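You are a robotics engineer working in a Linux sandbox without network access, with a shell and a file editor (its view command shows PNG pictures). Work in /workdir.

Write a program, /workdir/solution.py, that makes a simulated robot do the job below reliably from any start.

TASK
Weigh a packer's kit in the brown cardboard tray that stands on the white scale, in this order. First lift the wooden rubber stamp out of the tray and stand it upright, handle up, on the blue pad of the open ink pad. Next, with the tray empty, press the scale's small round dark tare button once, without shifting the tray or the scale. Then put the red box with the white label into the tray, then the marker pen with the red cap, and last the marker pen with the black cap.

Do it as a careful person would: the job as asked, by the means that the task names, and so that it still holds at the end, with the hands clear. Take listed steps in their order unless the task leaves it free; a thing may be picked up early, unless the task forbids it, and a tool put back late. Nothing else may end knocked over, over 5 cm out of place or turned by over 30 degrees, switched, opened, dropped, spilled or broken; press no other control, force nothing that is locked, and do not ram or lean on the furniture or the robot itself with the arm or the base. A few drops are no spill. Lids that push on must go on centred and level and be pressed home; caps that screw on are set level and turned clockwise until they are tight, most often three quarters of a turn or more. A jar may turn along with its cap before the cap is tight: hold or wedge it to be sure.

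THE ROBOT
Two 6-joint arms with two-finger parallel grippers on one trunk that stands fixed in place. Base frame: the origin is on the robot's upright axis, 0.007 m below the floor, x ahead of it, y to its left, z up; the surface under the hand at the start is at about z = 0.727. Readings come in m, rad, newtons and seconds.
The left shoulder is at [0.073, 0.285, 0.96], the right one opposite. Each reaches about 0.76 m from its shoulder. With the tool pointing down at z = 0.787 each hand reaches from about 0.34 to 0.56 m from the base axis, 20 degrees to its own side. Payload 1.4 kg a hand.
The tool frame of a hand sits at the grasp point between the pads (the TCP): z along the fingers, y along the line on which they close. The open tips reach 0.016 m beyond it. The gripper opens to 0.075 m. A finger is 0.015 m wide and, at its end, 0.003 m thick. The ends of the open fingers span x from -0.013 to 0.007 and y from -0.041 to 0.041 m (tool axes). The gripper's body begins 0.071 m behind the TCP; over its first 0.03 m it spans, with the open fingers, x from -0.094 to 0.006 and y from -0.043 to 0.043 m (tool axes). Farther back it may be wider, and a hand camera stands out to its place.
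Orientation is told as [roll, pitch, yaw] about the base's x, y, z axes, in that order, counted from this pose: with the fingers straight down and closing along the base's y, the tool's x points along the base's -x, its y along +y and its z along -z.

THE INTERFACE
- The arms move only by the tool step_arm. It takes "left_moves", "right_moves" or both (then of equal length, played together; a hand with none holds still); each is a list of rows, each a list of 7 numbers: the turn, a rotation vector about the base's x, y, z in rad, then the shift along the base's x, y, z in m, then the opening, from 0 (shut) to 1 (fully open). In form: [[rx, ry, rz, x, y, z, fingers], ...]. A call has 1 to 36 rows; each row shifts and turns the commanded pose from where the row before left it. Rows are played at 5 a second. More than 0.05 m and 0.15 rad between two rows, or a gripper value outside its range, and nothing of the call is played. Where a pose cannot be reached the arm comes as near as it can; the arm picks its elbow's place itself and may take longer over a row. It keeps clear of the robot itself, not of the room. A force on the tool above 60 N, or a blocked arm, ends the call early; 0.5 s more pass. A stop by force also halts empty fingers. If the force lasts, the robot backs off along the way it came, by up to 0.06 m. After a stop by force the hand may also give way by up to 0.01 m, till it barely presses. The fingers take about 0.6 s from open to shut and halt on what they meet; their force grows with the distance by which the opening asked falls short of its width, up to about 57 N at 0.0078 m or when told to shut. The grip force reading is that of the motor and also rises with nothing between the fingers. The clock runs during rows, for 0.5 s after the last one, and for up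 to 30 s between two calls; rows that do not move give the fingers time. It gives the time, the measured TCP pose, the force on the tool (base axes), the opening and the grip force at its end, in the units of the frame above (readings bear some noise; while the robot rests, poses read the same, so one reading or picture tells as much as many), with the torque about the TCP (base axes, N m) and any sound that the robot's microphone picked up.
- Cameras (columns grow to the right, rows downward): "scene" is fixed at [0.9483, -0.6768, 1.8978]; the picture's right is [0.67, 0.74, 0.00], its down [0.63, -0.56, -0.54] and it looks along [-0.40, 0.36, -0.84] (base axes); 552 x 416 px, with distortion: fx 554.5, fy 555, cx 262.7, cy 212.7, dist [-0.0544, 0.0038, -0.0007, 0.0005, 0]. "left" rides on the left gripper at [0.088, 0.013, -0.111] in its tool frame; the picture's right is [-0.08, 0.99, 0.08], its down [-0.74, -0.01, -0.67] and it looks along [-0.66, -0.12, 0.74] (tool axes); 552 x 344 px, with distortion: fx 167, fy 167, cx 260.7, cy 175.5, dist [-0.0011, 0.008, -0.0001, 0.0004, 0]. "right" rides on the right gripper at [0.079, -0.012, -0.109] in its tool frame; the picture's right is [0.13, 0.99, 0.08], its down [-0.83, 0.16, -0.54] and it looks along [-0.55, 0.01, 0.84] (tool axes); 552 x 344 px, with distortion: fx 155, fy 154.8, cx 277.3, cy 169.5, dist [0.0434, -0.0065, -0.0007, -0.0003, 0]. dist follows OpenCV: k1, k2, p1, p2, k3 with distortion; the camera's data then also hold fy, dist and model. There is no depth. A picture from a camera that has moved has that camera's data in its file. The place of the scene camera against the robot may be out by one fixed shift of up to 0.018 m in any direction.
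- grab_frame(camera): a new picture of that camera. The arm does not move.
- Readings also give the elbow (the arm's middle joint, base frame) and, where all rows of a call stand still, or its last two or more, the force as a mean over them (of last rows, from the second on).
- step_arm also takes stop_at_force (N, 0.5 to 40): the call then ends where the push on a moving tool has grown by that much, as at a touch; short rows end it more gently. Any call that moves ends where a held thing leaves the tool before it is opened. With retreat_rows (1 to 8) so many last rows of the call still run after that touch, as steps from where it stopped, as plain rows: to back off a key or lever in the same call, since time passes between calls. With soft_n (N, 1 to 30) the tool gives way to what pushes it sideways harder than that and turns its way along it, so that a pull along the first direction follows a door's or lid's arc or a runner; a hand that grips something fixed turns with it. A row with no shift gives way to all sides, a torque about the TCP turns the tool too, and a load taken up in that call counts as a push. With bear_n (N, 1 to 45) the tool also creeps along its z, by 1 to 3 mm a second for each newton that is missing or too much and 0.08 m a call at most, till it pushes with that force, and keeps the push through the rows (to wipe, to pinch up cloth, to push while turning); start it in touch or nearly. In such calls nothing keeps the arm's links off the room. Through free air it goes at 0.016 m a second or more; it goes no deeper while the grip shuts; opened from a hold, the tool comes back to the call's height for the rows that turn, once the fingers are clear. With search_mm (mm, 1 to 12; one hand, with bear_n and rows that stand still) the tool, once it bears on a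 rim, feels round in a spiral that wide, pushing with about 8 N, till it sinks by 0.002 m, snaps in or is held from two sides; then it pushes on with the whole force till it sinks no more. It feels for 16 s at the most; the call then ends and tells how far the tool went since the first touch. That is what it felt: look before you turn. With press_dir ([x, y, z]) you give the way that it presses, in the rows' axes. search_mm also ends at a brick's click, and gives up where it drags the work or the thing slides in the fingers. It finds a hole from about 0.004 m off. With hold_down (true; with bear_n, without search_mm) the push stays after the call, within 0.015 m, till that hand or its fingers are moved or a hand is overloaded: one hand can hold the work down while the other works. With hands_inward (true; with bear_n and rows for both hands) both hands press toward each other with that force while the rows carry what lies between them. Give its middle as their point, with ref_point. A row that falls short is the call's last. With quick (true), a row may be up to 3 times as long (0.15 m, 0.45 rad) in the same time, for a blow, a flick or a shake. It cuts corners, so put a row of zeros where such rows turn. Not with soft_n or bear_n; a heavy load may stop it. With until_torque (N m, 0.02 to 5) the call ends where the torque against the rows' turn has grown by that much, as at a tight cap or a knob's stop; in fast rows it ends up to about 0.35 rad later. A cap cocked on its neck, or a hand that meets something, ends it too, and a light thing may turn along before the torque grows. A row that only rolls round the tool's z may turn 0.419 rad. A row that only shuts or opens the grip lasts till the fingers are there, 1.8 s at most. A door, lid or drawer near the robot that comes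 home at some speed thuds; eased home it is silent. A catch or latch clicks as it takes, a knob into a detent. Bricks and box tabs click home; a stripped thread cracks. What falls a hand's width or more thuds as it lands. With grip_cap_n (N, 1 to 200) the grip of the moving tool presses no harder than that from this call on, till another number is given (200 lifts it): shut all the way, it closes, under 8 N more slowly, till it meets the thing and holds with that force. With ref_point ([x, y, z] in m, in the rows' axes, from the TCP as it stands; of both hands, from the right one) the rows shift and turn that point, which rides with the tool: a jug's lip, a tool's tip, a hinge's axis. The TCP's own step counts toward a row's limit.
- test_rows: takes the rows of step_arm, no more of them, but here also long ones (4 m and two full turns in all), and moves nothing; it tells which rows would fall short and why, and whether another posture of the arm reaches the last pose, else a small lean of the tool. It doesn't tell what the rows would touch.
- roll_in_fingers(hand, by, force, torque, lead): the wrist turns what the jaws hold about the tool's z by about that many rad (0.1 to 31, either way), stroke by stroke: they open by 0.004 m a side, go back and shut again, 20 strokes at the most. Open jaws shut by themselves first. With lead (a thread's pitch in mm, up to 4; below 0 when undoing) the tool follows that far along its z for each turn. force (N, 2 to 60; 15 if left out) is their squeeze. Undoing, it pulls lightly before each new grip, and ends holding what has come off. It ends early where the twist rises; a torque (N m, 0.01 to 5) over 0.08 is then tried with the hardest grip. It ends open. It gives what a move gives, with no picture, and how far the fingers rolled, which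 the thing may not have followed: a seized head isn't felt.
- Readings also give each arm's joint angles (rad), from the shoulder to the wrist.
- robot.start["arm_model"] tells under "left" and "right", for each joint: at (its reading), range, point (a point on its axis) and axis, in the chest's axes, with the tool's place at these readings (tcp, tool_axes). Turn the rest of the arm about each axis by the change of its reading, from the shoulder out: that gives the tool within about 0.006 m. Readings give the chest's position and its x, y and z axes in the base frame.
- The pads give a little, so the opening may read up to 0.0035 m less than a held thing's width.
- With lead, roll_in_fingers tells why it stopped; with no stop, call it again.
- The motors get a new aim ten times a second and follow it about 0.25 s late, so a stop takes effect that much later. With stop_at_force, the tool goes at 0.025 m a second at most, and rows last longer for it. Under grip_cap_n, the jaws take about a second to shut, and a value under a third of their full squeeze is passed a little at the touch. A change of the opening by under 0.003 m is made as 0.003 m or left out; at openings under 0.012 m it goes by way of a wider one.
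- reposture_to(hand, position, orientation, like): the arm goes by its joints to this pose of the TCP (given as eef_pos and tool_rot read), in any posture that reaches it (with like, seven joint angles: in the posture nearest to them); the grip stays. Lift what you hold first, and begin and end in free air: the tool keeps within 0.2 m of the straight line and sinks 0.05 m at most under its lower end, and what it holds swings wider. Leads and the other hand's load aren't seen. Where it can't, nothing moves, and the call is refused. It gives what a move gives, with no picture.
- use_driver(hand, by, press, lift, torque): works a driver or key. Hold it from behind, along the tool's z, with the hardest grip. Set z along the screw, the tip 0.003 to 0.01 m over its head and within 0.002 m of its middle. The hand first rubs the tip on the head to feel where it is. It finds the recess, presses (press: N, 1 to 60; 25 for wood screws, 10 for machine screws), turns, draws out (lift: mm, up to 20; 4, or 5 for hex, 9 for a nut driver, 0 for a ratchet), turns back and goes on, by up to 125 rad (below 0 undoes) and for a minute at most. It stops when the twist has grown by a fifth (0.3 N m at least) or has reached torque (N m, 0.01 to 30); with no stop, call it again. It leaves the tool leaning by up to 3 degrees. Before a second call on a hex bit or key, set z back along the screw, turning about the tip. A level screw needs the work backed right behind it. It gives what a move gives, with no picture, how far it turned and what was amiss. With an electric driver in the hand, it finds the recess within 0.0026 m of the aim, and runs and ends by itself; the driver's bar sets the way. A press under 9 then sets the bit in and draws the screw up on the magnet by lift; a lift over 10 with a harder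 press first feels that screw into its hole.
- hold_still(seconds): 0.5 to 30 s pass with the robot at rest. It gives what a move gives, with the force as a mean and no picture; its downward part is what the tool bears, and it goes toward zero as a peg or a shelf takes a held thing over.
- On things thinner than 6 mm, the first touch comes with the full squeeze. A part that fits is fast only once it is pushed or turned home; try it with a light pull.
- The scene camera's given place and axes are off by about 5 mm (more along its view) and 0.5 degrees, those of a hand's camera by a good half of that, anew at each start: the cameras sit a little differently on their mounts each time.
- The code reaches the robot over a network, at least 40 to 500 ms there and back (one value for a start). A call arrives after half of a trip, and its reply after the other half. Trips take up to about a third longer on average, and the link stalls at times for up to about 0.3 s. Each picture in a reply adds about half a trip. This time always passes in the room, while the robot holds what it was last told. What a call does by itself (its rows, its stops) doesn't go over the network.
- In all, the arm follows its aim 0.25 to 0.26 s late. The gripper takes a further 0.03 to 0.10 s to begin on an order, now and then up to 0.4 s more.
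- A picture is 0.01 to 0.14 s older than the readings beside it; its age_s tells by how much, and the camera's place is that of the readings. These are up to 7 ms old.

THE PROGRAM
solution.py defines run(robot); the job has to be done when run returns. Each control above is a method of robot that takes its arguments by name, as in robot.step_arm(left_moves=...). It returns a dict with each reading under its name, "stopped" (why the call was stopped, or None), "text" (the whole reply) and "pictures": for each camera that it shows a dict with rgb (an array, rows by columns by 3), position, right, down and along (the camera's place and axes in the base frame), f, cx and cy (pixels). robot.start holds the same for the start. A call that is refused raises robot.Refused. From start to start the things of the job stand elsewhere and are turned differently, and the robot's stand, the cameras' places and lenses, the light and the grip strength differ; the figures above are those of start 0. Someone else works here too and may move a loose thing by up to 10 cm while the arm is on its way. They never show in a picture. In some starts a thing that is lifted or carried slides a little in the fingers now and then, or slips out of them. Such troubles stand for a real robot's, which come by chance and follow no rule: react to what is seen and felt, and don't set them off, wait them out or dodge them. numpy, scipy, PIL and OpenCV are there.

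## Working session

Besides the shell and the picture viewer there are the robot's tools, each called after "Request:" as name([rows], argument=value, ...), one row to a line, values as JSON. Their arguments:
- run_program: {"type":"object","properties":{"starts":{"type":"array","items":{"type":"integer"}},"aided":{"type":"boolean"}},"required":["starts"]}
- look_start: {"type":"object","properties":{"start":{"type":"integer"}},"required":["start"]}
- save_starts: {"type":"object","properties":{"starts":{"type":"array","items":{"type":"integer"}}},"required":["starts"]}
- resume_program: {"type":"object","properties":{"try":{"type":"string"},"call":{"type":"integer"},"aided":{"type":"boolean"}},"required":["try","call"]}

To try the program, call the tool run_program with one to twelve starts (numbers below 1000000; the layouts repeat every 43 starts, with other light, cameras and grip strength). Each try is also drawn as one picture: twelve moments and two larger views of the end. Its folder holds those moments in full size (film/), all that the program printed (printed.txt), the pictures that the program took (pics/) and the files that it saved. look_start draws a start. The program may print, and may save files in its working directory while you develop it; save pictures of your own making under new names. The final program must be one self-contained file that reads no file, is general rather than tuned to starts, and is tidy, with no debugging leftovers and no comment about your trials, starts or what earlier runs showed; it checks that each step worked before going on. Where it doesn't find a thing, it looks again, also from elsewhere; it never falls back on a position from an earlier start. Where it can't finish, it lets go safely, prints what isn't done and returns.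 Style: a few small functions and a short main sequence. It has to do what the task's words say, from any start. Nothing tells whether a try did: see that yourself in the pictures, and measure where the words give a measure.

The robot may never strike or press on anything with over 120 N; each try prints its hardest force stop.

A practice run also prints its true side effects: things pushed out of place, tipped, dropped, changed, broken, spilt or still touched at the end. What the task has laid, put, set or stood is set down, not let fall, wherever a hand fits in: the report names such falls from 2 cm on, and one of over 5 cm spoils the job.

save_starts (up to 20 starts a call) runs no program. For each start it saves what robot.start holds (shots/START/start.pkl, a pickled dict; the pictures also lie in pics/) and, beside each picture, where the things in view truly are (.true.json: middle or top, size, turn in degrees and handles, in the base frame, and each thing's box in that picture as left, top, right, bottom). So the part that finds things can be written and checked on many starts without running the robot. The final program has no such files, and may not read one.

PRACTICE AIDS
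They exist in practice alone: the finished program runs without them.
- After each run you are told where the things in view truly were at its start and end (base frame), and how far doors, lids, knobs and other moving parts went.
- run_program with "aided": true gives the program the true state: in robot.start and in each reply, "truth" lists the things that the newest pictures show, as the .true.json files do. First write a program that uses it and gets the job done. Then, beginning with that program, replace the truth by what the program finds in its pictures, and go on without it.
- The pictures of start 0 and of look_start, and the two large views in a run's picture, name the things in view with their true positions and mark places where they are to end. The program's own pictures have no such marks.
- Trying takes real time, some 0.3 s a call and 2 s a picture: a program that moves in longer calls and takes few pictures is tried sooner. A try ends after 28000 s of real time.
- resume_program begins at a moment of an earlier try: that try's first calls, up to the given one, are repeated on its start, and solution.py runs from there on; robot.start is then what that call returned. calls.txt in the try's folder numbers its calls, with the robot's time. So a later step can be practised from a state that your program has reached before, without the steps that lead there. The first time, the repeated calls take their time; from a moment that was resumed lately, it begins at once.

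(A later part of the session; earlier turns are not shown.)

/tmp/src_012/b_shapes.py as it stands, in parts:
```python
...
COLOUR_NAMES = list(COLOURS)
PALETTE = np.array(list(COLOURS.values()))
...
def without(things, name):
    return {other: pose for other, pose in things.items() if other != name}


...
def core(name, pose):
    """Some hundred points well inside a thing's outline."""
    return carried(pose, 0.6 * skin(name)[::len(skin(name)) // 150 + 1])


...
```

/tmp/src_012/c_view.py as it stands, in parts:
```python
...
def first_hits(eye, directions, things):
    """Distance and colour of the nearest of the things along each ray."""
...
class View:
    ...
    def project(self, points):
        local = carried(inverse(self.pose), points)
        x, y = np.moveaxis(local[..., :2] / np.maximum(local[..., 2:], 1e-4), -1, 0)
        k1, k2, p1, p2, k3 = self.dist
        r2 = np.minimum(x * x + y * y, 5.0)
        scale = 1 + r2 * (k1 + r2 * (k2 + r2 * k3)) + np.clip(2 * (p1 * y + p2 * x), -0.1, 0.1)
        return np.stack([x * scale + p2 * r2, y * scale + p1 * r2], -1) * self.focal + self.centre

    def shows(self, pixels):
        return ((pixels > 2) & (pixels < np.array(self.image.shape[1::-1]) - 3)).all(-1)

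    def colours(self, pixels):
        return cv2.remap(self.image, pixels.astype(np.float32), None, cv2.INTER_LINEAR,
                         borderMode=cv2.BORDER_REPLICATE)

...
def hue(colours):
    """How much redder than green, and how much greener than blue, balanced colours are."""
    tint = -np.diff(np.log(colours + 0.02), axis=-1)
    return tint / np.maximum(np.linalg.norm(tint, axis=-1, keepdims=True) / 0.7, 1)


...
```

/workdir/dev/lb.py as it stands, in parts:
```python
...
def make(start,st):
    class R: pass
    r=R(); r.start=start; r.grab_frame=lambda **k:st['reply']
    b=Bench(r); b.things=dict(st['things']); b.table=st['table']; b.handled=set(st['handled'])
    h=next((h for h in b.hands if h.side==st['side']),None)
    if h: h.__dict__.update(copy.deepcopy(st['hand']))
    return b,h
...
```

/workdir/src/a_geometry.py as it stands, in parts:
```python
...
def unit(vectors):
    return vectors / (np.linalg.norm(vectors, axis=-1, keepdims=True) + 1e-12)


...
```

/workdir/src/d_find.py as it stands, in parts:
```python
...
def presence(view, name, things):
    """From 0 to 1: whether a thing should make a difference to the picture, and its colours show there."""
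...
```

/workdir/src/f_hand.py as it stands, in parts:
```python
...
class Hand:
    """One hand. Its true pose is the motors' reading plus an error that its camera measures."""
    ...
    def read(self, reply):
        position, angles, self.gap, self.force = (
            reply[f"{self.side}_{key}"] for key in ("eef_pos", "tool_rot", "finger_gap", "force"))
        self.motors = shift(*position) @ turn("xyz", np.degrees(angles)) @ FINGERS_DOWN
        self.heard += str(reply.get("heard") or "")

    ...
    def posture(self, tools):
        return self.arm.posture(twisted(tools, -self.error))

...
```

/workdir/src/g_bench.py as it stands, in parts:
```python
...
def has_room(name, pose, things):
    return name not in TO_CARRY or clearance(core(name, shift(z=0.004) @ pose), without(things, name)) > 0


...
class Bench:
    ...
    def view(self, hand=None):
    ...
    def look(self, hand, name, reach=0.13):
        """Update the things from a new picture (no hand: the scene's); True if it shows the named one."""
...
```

```bash
cd /workdir && cat > dev/tr.sh <<'E'
#!/bin/bash
# tr.sh run from to : trace lines by call number
awk -v a=$2 -v b=$3 '{ if ($1+0>0) n=$1+0; if (n>=a && n<=b) print }' /workdir/runs/$1/trace.txt | cut -c1-${4:-170}
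E
chmod +x dev/tr.sh; awk '/PLAN box/{p=1} p' runs/018_start15/trace.txt | head -24 | cut -c1-170; echo; awk '/PLAN red/{p=1} p' runs/018_start13/trace.txt | head -24 | cut -c1-170; echo;  awk '/PLAN black/{p=1} p' runs/018_start2/trace.txt | head -14 | cut -c1-170
```

```text
56 PLAN box ('left', '(-0 -3 22|-90 35 180)', array([ -61.,  -10.,  -35., -104.]))
58   fingers 0.0749 0.0 F [1.6, -1.4, -1.3] t 104.6
61 look left box True 0/1 box0.98 (230 -140 761|109 0 0) err[-0.5 0.2 1.5 -9.9 5.4 15.6]
64 look left box True 0/1 box0.98 (230 -140 761|109 0 0) err[-0.5 -0.4 1.3 -10.6 4.9 14.7]
   ! 65 {'left hand out of reach, approached as far as the arm can': 'row 2 (row 2: joint 4 at its end (1 is at the shoulder); short by 0.004 m and 0.052 rad)'}
   ! 66 {'left hand out of reach, approached as far as the arm can': 'row 1 (row 1: joint 4 at its end (1 is at the shoulder); short by 0.004 m and 0.052 rad)'}
   ! 67 {'left hand out of reach, approached as far as the arm can': 'row 1 (row 1: joint 4 at its end (1 is at the shoulder); short by 0.005 m and 0.052 rad)'}
   ! 68 {'left hand out of reach, approached as far as the arm can': 'row 1 (row 1: joint 4 at its end (1 is at the shoulder); short by 0.006 m and 0.052 rad)'}
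   ! 69 {'left hand out of reach, approached as far as the arm can': 'row 1 (row 1: joint 4 at its end (1 is at the shoulder); short by 0.006 m and 0.052 rad)'}
   ! 70 {'left hand out of reach, approached as far as the arm can': 'row 1 (row 1: joint 4 at its end (1 is at the shoulder); short by 0.005 m and 0.052 rad)'}
   ! 71 {'left hand out of reach, approached as far as the arm can': 'row 1 (row 1: joint 4 at its end (1 is at the shoulder); short by 0.006 m and 0.052 rad)'}
   ! 72 {'left hand out of reach, approached as far as the arm can': 'row 1 (row 1: joint 4 at its end (1 is at the shoulder); short by 0.006 m and 0.052 rad)'}
   ! 73 {'left hand out of reach, approached as far as the arm can': 'row 1 (row 1: joint 4 at its end (1 is at the shoulder); short by 0.005 m and 0.052 rad)'}
73   crept [4.2 2.0 -3.0 8.0 -9.5 5.2] F [5.8, -8.4, -0.4]
   ! 74 {'left hand out of reach, approached as far as the arm can': 'row 1 (row 1: joint 4 at its end (1 is at the shoulder); short by 0.007 m and 0.052 rad)'}
   ! 75 {'left hand out of reach, approached as far as the arm can': 'row 1 (row 1: joint 4 at its end (1 is at the shoulder); short by 0.008 m and 0.052 rad)'}
   ! 76 {'left hand out of reach, approached as far as the arm can': 'row 1 (row 1: joint 4 at its end (1 is at the shoulder); short by 0.008 m and 0.035 rad)'}
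   ! 77 {'left hand out of reach, approached as far as the arm can': 'row 1 (row 1: joint 4 at its end (1 is at the shoulder); short by 0.008 m and 0.035 rad)'}
   ! 78 {'left hand out of reach, approached as far as the arm can': 'row 1 (row 1: joint 4 at its end (1 is at the shoulder); short by 0.008 m and 0.052 rad)'}
   ! 79 {'left hand out of reach, approached as far as the arm can': 'row 1 (row 1: joint 4 at its end (1 is at the shoulder); short by 0.008 m and 0.052 rad)'}
   ! 80 {'left hand out of reach, approached as far as the arm can': 'row 1 (row 1: joint 4 at its end (1 is at the shoulder); short by 0.008 m and 0.035 rad)'}
   ! 81 {'left hand out of reach, approached as far as the arm can': 'row 1 (row 1: joint 4 at its end (1 is at the shoulder); short by 0.007 m and 0.035 rad)'}
   ! 82 {'left hand out of reach, approached as far as the arm can': 'row 1 (row 1: joint 4 at its end (1 is at the shoulder); short by 0.008 m and 0.035 rad)'}
82   crept [3.4 1.9 -2.2 9.1 -11.1 -8.6] F [1.6, -1.9, 0.6]

91 PLAN red pen ('right', '(-18 5 12|-13 27 153)', array([  2.,  33.,  12., -27.]))
93 look right red pen True 2/5 1/2 red0.77 (668 -228 728|165 0 0) err[-0.7 -2.4 -1.2 14.2 -20.0 -0.1]
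96 look right red pen True 3/5 0/2 red0.79 (668 -229 728|166 -0 0) err[-1.2 -8.7 -2.5 3.7 -23.3 8.7]
   ! 97 {'right hand out of reach, approached as far as the arm can': 'row 2 (row 2: the arm is stretched; short by 0.004 m and 0.017 rad)'}
   ! 98 {'right hand out of reach, approached as far as the arm can': 'row 1 (row 1: the arm is stretched; short by 0.008 m and 0.035 rad)'}
   ! 99 {'right hand out of reach, approached as far as the arm can': 'row 1 (row 1: the arm is stretched; short by 0.007 m and 0.017 rad)'}
   ! 100 {'right hand out of reach, approached as far as the arm can': 'row 1 (row 1: the arm is stretched; short by 0.007 m and 0.017 rad)'}
   ! 101 {'right hand out of reach, approached as far as the arm can': 'row 1 (row 1: the arm is stretched; short by 0.007 m and 0.017 rad)'}
   ! 102 {'right hand out of reach, approached as far as the arm can': 'row 1 (row 1: the arm is stretched; short by 0.007 m and 0.017 rad)'}
   ! 103 {'right hand out of reach, approached as far as the arm can': 'row 1 (row 1: the arm is stretched; short by 0.007 m and 0.017 rad)'}
   ! 104 {'right hand out of reach, approached as far as the arm can': 'row 1 (row 1: the arm is stretched; short by 0.007 m and 0.017 rad)'}
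   ! 105 {'right hand out of reach, approached as far as the arm can': 'row 1 (row 1: the arm is stretched; short by 0.006 m and 0.017 rad)'}
105   crept [0.1 0.6 1.0 13.8 2.0 -4.6] F [7.5, 0.5, -3.6]
107   fingers 0.0 35.9 F [1.7, -0.3, 0.3] t 178.0
While bringing the red pen: the fingers missed the red pen
110   fingers 0.015 0.1 F [1.5, -0.3, -1.0] t 182.3
111 look right red pen True 0/1 red0.86 (668 -229 728|166 -0 0) err[3.5 2.0 -4.7 2.3 -39.7 3.4]
111 PLAN red pen ('right', '(2 2 11|-7 29 166)', array([ 10.,  34.,  -3., -20.]))
113   fingers 0.0749 0.0 F [-1.3, 2.0, -0.5] t 187.3
115 look right red pen True 4/5 1/2 red0.78 (668 -229 728|165 0 0) err[0.7 -3.3 -12.5 7.4 -11.9 4.5]
118 look right red pen True 1/2 red0.80 (668 -228 728|165 0 0) err[0.3 -6.7 -13.0 3.8 -9.2 6.0]
   ! 119 {'right hand out of reach, approached as far as the arm can': 'row 2 (row 2: the arm is stretched; short by 0.005 m and 0.017 rad)'}
   ! 120 {'right hand out of reach, approached as far as the arm can': 'row 1 (row 1: the arm is stretched; short by 0.006 m and 0.017 rad)'}
   ! 121 {'right hand out of reach, approached as far as the arm can': 'row 1 (row 1: the arm is stretched; short by 0.006 m and 0.017 rad)'}

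115 PLAN black pen ('left', '(0 0 9|-0 0 180)', array([ 0., -1.,  3., 43.]))
118   fingers 0.0751 0.1 F [-2.8, -2.3, -2.0] t 233.4
120 look left black pen True 0/1 ink0.64 bla0.93 (439 254 743|-136 -0 -0) err[-7.3 -4.4 0.9 -2.9 2.5 17.5]
123 look left black pen True 4/5 bla0.87 (440 260 742|-144 -0 1) err[-9.0 -2.7 -5.4 -2.7 -1.8 27.0]
127   crept [0.2 0.0 0.2 -0.4 0.7 -11.8] F [-4.6, 0.0, 12.3]
While bringing the black pen: the fingers did not get down round the black pen
130   fingers 0.0565 0.1 F [-2.4, 1.2, 12.1] t 257.5
136 look left black pen True 2/5 0/1 ink0.53 bla0.84 (439 257 743|-139 -0 1) err[-12.3 -10.5 -1.4 -8.9 5.4 15.1]
136 PLAN black pen ('left', '(-1 0 10|-0 20 180)', array([-13.,  -1.,  25.,  52.]))
138   fingers 0.0749 0.1 F [-1.0, 0.0, -0.7] t 271.8
140 look left black pen True 1/5 0/2 ink0.41 bla0.74 (437 258 743|-139 -0 1) err[-5.8 -5.9 -0.3 -7.3 -2.2 18.1]
143 look left black pen True 2/4 0/1 ink0.43 bla0.80 (435 259 743|-139 -0 1) err[-3.8 -6.6 -1.1 -5.1 -6.0 16.1]
146   crept [-0.0 0.2 -0.1 -1.3 -0.4 -0.1] F [-1.4, -0.1, 0.7]
148   fingers 0.0158 13.5 F [-1.5, -0.3, 0.8] t 296.5
```

```bash
cd /workdir && export OMP_NUM_THREADS=1 OPENBLAS_NUM_THREADS=1 && cat > /tmp/a.py <<'E'
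import sys,types; sys.argv=['',0,1]
exec(open('/workdir/dev/lb.py').read().split('def one')[0])
np.set_printoptions(suppress=True,precision=3,linewidth=200)
for run,h,ns in (('018_start15','left',(63,65,73,82)),('018_start13','right',(95,97,105,119))):
    L=pickle.load(open('/workdir/runs/%s/log.pkl'%run,'rb')); H=Hand(types.SimpleNamespace(start=L[0][2]),h)
    print(H.arm.limits.T,H.arm.lengths)
    for n in ns:
        H.read(L[n][2]); a,room,j=H.arm.posture(H.motors); print(n,room.round(3),j,np.delete(L[n][2][h+'_joint angles'],2))
E
python /tmp/a.py; awk '/PLAN red/{p=1} p' runs/018_start28/trace.txt | grep -v "out of reach" | head -50 | cut -c1-170;  awk '/PLAN black/{p=1} p' runs/018_start35/trace.txt | grep -v "out of reach" | head -50 | cut -c1-170
```

```text
[[-2.583 -1.536  0.035 -1.536  0.035 -2.059]
 [ 3.019  2.059  3.054  1.536  3.107  2.059]] [0.264 0.252 0.074]
63 0.235 [-1.061  1.088  0.897  1.301  0.975 -1.82 ] [ 1.061  1.089  0.895  1.304  0.976 -1.822]
65 0.008 [-1.062  1.26   0.588  1.528  0.995 -1.861] [ 1.061  1.262  0.585  1.529  0.997 -1.862]
73 0.016 [-1.066  1.253  0.622  1.52   1.005 -1.868] [ 1.066  1.253  0.621  1.52   1.005 -1.868]
82 0.001 [-1.07   1.277  0.6    1.535  1.014 -1.879] [ 1.07   1.278  0.6    1.534  1.014 -1.878]
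[[-2.583 -1.536  0.035 -1.536  0.035 -2.059]
 [ 3.019  2.059  3.054  1.536  3.107  2.059]] [0.264 0.252 0.074]
95 0.22 [ 0.043  1.238  0.798  0.514  1.782 -0.472] [0.044 1.239 0.798 0.513 1.36  0.471]
97 -0.003 [ 0.042  1.481  0.318  0.804  1.795 -0.461] [0.042 1.47  0.34  0.791 1.347 0.463]
105 0.003 [ 0.042  1.502  0.359  0.791  1.801 -0.455] [0.042 1.501 0.36  0.791 1.34  0.456]
119 0.002 [ 0.087  1.448  0.352  0.865  1.68  -0.211] [0.087 1.449 0.351 0.864 1.463 0.213]
101 PLAN red pen None
101 PLAN red pen ('right', '(25 5 12|-19 36 150)', array([  6.,  43.,  -8., -47.]))
103 look right red pen True 2/5 0/2 red0.70 (740 -229 715|146 0 -0) err[-0.8 2.2 -0.1 6.2 2.8 1.5]
106 look right red pen True 0/5 0/2 red0.67 (739 -228 715|145 -0 -0) err[-3.0 -2.9 -1.6 3.4 -0.0 -3.5]
109   crept [-0.1 -0.3 -0.0 0.9 -0.3 -0.2] F [-7.6, 0.1, 2.4]
112   fingers 0.0156 12.7 F [-5.5, -0.6, 2.5] t 217.1
While bringing the red pen: the red pen cannot be set down as it is held
116 look right tray True 4/5 tra0.57 sca0.63 box0.26 red0.69 (529 -18 726|-84 -0 0) err[-1.2 -0.2 -1.4 -10.9 -2.0 4.6] (-9 1 32|-0 35 -155)
119 look right tray True 1/5 tra0.52 sca0.59 box0.48 red0.69 (527 -20 726|-83 -0 0) err[-0.7 -0.4 -0.6 -10.2 -4.5 1.7] (-8 1 32|-0 36 -154)
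122 look right tray True 0/5 tra0.52 sca0.57 red0.66 (524 -20 726|-83 -0 0) err[-1.1 -0.9 -0.7 -9.6 -4.8 0.4] (-10 0 32|0 34 -154)
124 look right tray True 1/5 tra0.52 sca0.59 red0.56 (527 -20 726|-83 -0 0) err[-1.1 -0.6 -0.5 -6.4 -2.3 0.6] (-10 0 32|0 34 -154)
133   crept [-0.2 0.7 -0.0 -2.3 -1.0 -1.6] F [-1.7, -0.7, 7.1]
135   fingers 0.0236 0.7 F [-2.7, 0.1, 6.9] t 262.6
140 look right red pen True 0/5 0/2 tra0.53 sca0.60 box0.57 red0.71 (494 -191 715|165 0 0) err[-1.0 -0.7 -0.7 -6.0 -1.6 0.4]
140 PLAN red pen ('right', '(5 -2 11|10 39 -164)', array([ 23.,  28., -30., -26.]))
142   fingers 0.0749 0.0 F [1.2, 1.2, -1.6] t 294.4
144 look right red pen True 1/5 0/2 tra0.44 sca0.33 box0.35 red0.66 (494 -191 715|165 0 0) err[-1.1 -1.1 -0.8 -5.7 -1.1 1.5]
147 look right red pen True 3/5 1/2 tra0.52 sca0.48 red0.73 (496 -188 715|165 0 0) err[-0.9 -2.4 -0.9 0.8 -0.8 -1.9]
150   crept [-0.2 0.1 0.1 -1.0 -0.2 -0.9] F [-2.4, -1.6, 1.6]
152   fingers 0.016 14.2 F [-2.2, 0.2, 2.1] t 321.8
156 look right tray True 1/2 tra0.83 ink0.82 bla0.91 sca0.32 sta0.82 box0.83 red0.67 (533 -16 726|-84 -0 0) err[-1.0 -0.8 -0.1 2.3 3.4 -4.1] (5 0 14|1 40 168)
158 look right tray True 3/5 tra0.80 ink0.19 bla0.94 sca0.41 sta0.79 box0.76 red0.60 (532 -17 726|-83 -0 0) err[-1.1 -0.8 -0.2 1.9 2.0 -4.2] (3 0 16|0 37 165)
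160 look right tray True 4/5 tra0.71 bla0.91 sca0.38 sta0.75 box0.85 red0.72 (532 -18 726|-83 -0 0) err[-1.0 -0.7 -0.5 3.0 -1.3 -4.1] (7 0 12|0 41 165)
163 look right tray True 0/1 tra0.88 bla0.93 box0.78 red0.70 (532 -20 726|-83 -0 0) err[-1.0 -0.9 -0.1 1.9 0.3 -3.6] (7 0 12|0 41 164)
166   crept [0.3 0.3 0.2 -1.1 0.2 -0.4] F [0.2, -0.7, 1.3]
168   fingers 0.0228 0.1 F [-2.9, -1.6, 1.6] t 353.0
172 look right red pen True 0/1 tra0.81 ink0.49 bla0.94 sca0.29 sta0.76 box0.83 red0.86 (580 -16 739|-82 0 1) err[-1.0 -0.7 -0.3 3.6 -1.8 -4.1]
172 PLAN black pen ('left', '(50 -2 11|10 39 -164)', array([-10.,  39.,  12.,  36.]))
175   fingers 0.0749 0.1 F [-0.1, -1.1, -1.1] t 369.3
177 look left black pen True 0/1 bla0.81 (743 223 715|-157 -0 0) err[2.5 -0.2 -1.3 0.8 3.3 -5.0]
180 look left black pen True 0/5 1/2 bla0.61 (743 219 715|-165 -0 0) err[2.0 1.6 -10.3 -5.6 2.7 -1.8]
189   crept [-0.0 0.6 0.1 -2.2 -0.4 -2.7] F [2.1, -1.5, 6.3]
191   fingers 0.0186 13.7 F [-6.7, 0.5, 6.2] t 400.9
194 look left tray True 0/1 tra0.88 sca0.40 box0.76 red0.89 bla0.72 (532 -16 726|-83 -0 0) err[1.1 -1.8 -1.3 4.0 4.9 -3.9] (-16 -3 62|1 59 172)
197 look left tray True 0/1 tra0.96 sca0.47 box0.78 red0.20 bla0.59 (532 -16 726|-85 -0 0) err[1.0 -1.7 -1.5 6.3 3.7 -6.3] (-16 -0 68|-6 62 166)
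199 look left tray True 0/1 tra0.94 sca0.69 box0.32 bla0.73 (532 -13 726|-83 -0 0) err[0.8 -1.6 0.1 3.6 6.9 -6.1] (-17 -3 67|-1 61 169)
202 look left tray True 0/1 tra0.96 sca0.62 bla0.46 (532 -12 726|-83 -0 0) err[0.6 -1.5 0.3 5.0 9.8 -6.5] (-33 -3 50|-0 41 169)
205   crept [0.8 1.1 0.2 -3.9 2.8 -12.8] F [2.5, -0.3, 7.9]
207   fingers 0.0232 0.2 F [1.1, -0.7, 2.1] t 433.1
212 look left black pen False 6/15 0/2 tra0.90 sca0.79 box0.65 red0.82 bla0.41 (560 2 742|100 2 -1) err[0.9 -1.5 -1.8 7.4 6.8 -5.2]
215   fingers 0.0749 0.0 F [-2.8, 1.2, -1.5] t 458.1
217 look right black pen False 4/15 0/10 tra0.92 ink0.92 sta0.81 box0.95 red0.88 (560 2 742|100 2 -1) err[-1.0 -1.3 -0.4 3.5 1.5 -2.5]
219 look None black pen True 4/15 0/2 tra0.90 ink0.90 sca0.96 sta0.45 box0.91 red0.32 bla0.69 (561 -7 742|102 2 -1) None
220 look None stamp True 3/5 1/12 tra0.90 ink0.83 sca0.96 sta0.55 box0.92 red0.34 bla0.76 (465 201 745|137 -0 -0) None
221 look None box True 0/1 tra0.90 ink0.83 sca0.96 sta0.66 box0.90 red0.33 bla0.73 (516 -19 748|-169 0 0) None
222 look None red pen False 2/5 0/10 tra0.90 ink0.83 sca0.96 sta0.67 box0.89 red0.35 bla0.71 (584 -11 738|-81 0 1) None
223 look None black pen True 0/15 0/2 tra0.89 ink0.83 sca0.96 sta0.70 box0.90 red0.33 bla0.70 (561 -8 742|102 2 -1) None
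Done.
calls 223 robot time 482.9 cpu 133
138 PLAN black pen ('left', '(-4 5 12|-4 9 156)', array([-11.,  22., -12., -97.]))
141   fingers 0.0746 0.1 F [-0.4, -0.3, 0.2] t 289.6
143 look left black pen True 0/1 tra0.64 ink0.89 bla0.90 sca0.38 sta0.11 (663 187 726|73 0 -0) err[-1.3 0.0 1.9 -7.2 -2.7 1.6]
146 look left black pen True 0/1 tra0.26 ink0.86 bla0.90 sca0.23 sta0.47 (663 188 726|74 0 -0) err[-1.5 -0.4 2.4 -8.5 -1.8 1.6]
148   crept [-0.2 -0.2 0.2 -0.0 -0.1 -1.0] F [-3.8, 1.1, 2.2]
150   fingers 0.0162 15.0 F [4.5, -0.6, 1.9] t 308.0
153 look left tray True 0/1 tra0.93 sca0.98 box0.73 red0.79 bla0.81 (543 -53 735|82 0 -0) err[-2.0 -0.1 1.4 -11.0 -8.6 2.3] (7 0 12|0 10 -156)
157 look left tray True 0/1 tra0.91 sca0.98 box0.68 red0.77 bla0.77 (543 -53 735|82 0 -0) err[-2.0 -0.1 1.2 -11.9 -10.5 1.6] (7 1 12|0 10 -159)
160 look left tray True 0/1 tra0.90 sca0.97 box0.55 red0.74 bla0.62 (543 -53 735|82 0 -0) err[-1.9 -0.3 1.2 -12.2 -11.2 2.1] (6 1 14|0 9 -158)
166 look left tray True 0/1 tra0.84 sca0.97 box0.57 red0.68 bla0.54 (543 -53 735|82 0 -0) err[-1.9 -0.1 1.3 -10.7 -9.6 1.0] (9 1 9|-0 11 -159)
169   crept [0.1 -0.3 0.3 0.7 1.1 0.9] F [2.8, -3.0, 0.1]
171   fingers 0.023 0.2 F [-5.6, 4.4, 1.4] t 342.7
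175 look left black pen False 10/15 0/2 tra0.93 sca0.98 box0.55 red0.14 (594 -68 742|82 3 -0) err[-1.9 -0.0 1.0 -11.4 -9.7 1.4]
179   fingers 0.0749 0.1 F [1.5, -0.5, -1.0] t 370.4
181 look right black pen False 7/15 1/10 tra0.87 ink0.81 sca0.97 sta0.46 box0.83 red0.30 bla0.28 (594 -68 742|82 3 -0) err[1.0 0.0 -3.0 -11.5 -13.6 2.1]
183 look None black pen False 8/15 6/10 tra0.87 ink0.95 sca0.95 sta0.53 box0.70 bla0.21 (594 -68 742|82 3 -0) None
184 look left black pen False 13/15 7/10 tra0.97 ink0.94 sca0.85 sta0.49 box0.61 red0.16 bla0.13 (594 -68 742|82 3 -0) err[0.8 -1.3 1.7 -4.7 2.9 9.2]
185 look right black pen False 7/15 3/10 tra0.95 ink0.87 sca0.91 sta0.62 box0.36 bla0.32 (594 -68 742|82 3 -0) err[-0.9 -1.1 -3.4 -22.4 -8.2 7.3]
Giving up: the black pen is not to be seen
188   fingers 0.0749 0.1 F [-2.3, 1.3, -0.7] t 416.6
Not done: put the black pen into the tray; check the result
calls 190 robot time 419.6 cpu 89
```

```bash
cd /workdir && export OMP_NUM_THREADS=1 OPENBLAS_NUM_THREADS=1 && (python dev/dump.py 018_start28 018_start13 018_start10 018_start15 & python dev/dump.py 018_start35 018_start2 018_start5 018_start16; wait) >/dev/null; Z=2 python dev/ls.py 018_start28:116 018_start28:156 018_start28:199 018_start35:175 018_start35:181 018_start28:180 | grep -v '^  '
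```

```text
018_start28:116 True
018_start28:156 True
018_start28:199 True
018_start35:175 False
018_start35:181 False
018_start28:180 True
```

View /workdir/view/t.png

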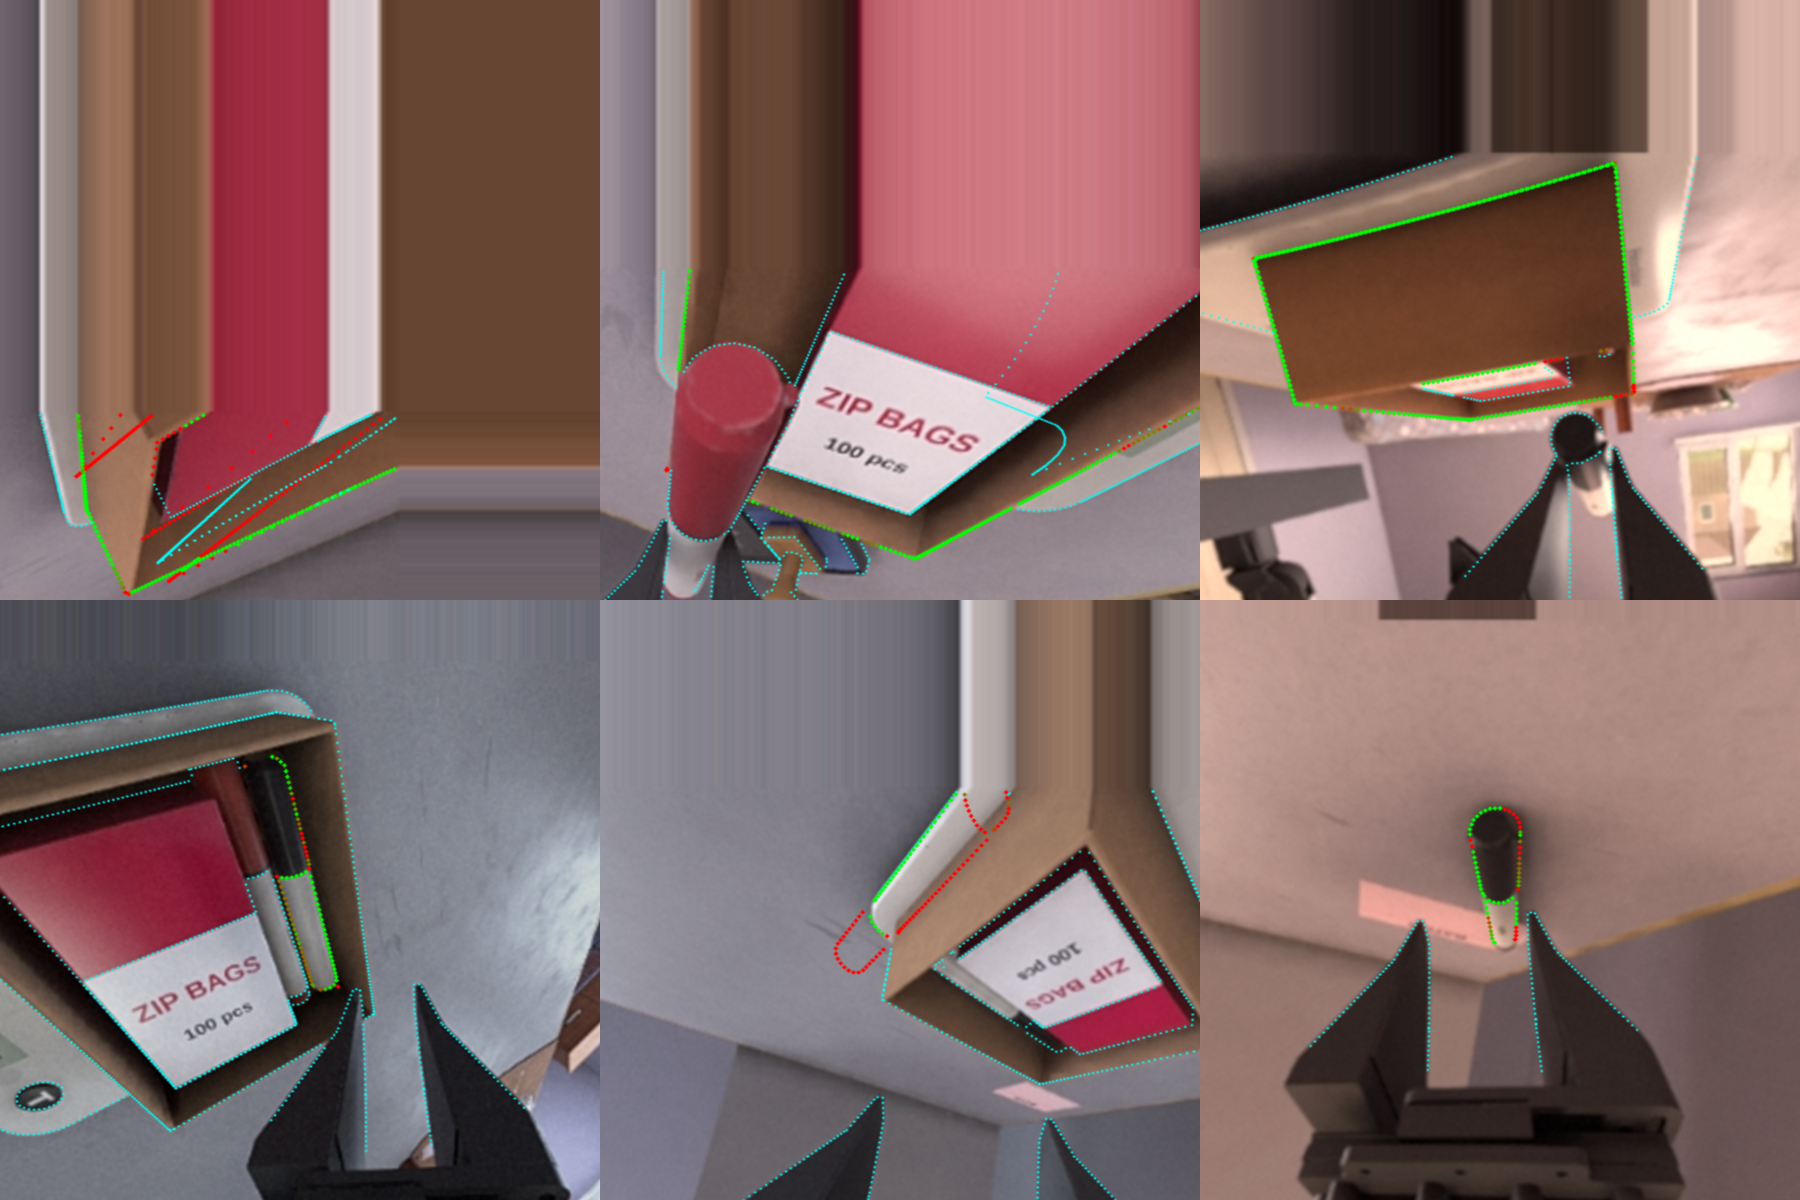

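```bash
cd /workdir/dev && export OMP_NUM_THREADS=1 OPENBLAS_NUM_THREADS=1 && cp -r ../src /tmp/src_018 && python - <<'E'
import pickle,numpy as np
rows=[]
for i in range(60):
    s=pickle.load(open('/workdir/shots/%d/start.pkl'%i,'rb'))
    for c in ('left','right','scene'):
        p=s['pictures'][c]; k1,k2,p1,p2,k3=p['dist']; r2=np.linspace(0,5,200); rd=np.sqrt(r2)*(1+r2*(k1+r2*(k2+r2*k3)))
        H,W=p['rgb'].shape[:2]; corner=np.hypot(W/2,H/2)/p['f']
        rows.append((c,i,round(k1,3),round(k2,3),round(r2[rd.argmax()],1),round(rd.max()/corner,2),round(rd[-1]/corner,2),round(p['f'])))
for r in sorted(rows,key=lambda r:r[6])[:10]: print(r)
print(sum(r[6]<1 for r in rows))
E
```

```text
('right', 28, np.float64(0.074), np.float64(-0.04), np.float64(2.8), np.float64(1.02), np.float64(0.55), 223)
('right', 34, np.float64(0.077), np.float64(-0.039), np.float64(2.9), np.float64(1.02), np.float64(0.61), 218)
('right', 58, np.float64(0.078), np.float64(-0.037), np.float64(3.0), np.float64(1.02), np.float64(0.67), 213)
('left', 20, np.float64(0.028), np.float64(-0.028), np.float64(3.0), np.float64(1.04), np.float64(0.71), 236)
('left', 16, np.float64(0.033), np.float64(-0.028), np.float64(3.1), np.float64(1.05), np.float64(0.75), 232)
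('left', 22, np.float64(0.053), np.float64(-0.031), np.float64(3.1), np.float64(1.04), np.float64(0.76), 222)
('right', 51, np.float64(0.016), np.float64(-0.023), np.float64(3.1), np.float64(1.02), np.float64(0.78), 228)
('left', 9, np.float64(0.011), np.float64(-0.021), np.float64(3.2), np.float64(1.01), np.float64(0.81), 224)
('right', 12, np.float64(0.052), np.float64(-0.028), np.float64(3.2), np.float64(1.03), np.float64(0.81), 214)
('left', 15, np.float64(0.031), np.float64(-0.024), np.float64(3.3), np.float64(1.02), np.float64(0.82), 218)
23
```

```bash
cd /workdir/dev && export OMP_NUM_THREADS=1 OPENBLAS_NUM_THREADS=1 && cat > pr.py <<'E'
"""pr.py run:n : presence details of the best hypothesis"""
import sys; A=sys.argv[1:]; sys.argv=['',0,1]
exec(open('/workdir/dev/lb.py').read().split('def one')[0])
np.set_printoptions(suppress=True,precision=2,linewidth=200)
for a in A:
    f,n=a.split(':'); start,o=pickle.load(open('/workdir/looks/%s.pkl'%f,'rb')); st=[s for s in o if s['n']==int(n)][0]; b,h=make(start,st); name=st['name']
    M=[]; m=b.match
    def mm(view,*a):
        r=m(view,*a); M.append((r,copy.copy(view))); return r
    b.match=mm; b.look(h,name); (_,sc,things,_),view=max(M,key=lambda x:x[0][0])
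    points = core(name, things[name]); points = points[view.shows(view.project(points))]
    (depth, colour), (other_depth, other_colour) = (first_hits(view.eye, unit(points - view.eye), group) for group in ({name: things[name]}, without(things, name)))
    c=view.colours(view.project(points)[None])[0]
    print(a,'score %.2f presence %.2f'%(sc[name],presence(view,name,things)),'room',has_room(name,things[name],{k:things[k] for k in b.things}),'front',np.mean(depth<other_depth),'differs',np.mean((depth<other_depth)&(colour!=other_colour)))
    for i in np.unique(colour):
        k=colour==i; e=np.sum((hue(c[k])-hue(PALETTE[i]))**2,1); print('  ',COLOUR_NAMES[i],k.sum(),np.median(c[k],0),np.percentile(e,[15,50]))
E
python pr.py 018_start35:175 018_start35:183 018_start28:212 012_start3:167 012_start3:171
```

```text
018_start35:175 score 0.61 presence 1.00 room True front 1.0 differs 1.0
   white 67 [1.1  1.08 1.  ] [0. 0.]
   dark 37 [0.25 0.24 0.22] [0.   0.01]
018_start35:183 score 0.24 presence 1.00 room True front 0.4423076923076923 differs 0.4423076923076923
   white 69 [1.21 1.06 0.89] [0.   0.02]
   dark 35 [1.08 0.89 0.7 ] [0.04 0.07]
018_start28:212 score 0.49 presence 1.00 room True front 0.6634615384615384 differs 0.6634615384615384
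   white 56 [1.02 0.98 0.92] [0. 0.]
   dark 48 [0.55 0.4  0.27] [0.02 0.23]
012_start3:167 score 0.73 presence 1.00 room True front 1.0 differs 0.38461538461538464
   white 80 [1.3  1.28 1.18] [0. 0.]
   dark 24 [0.42 0.41 0.4 ] [0. 0.]
012_start3:171 score 0.68 presence 1.00 room True front 1.0 differs 1.0
   white 80 [1.27 1.26 1.16] [0. 0.]
   dark 24 [0.43 0.42 0.39] [0.   0.01]
```

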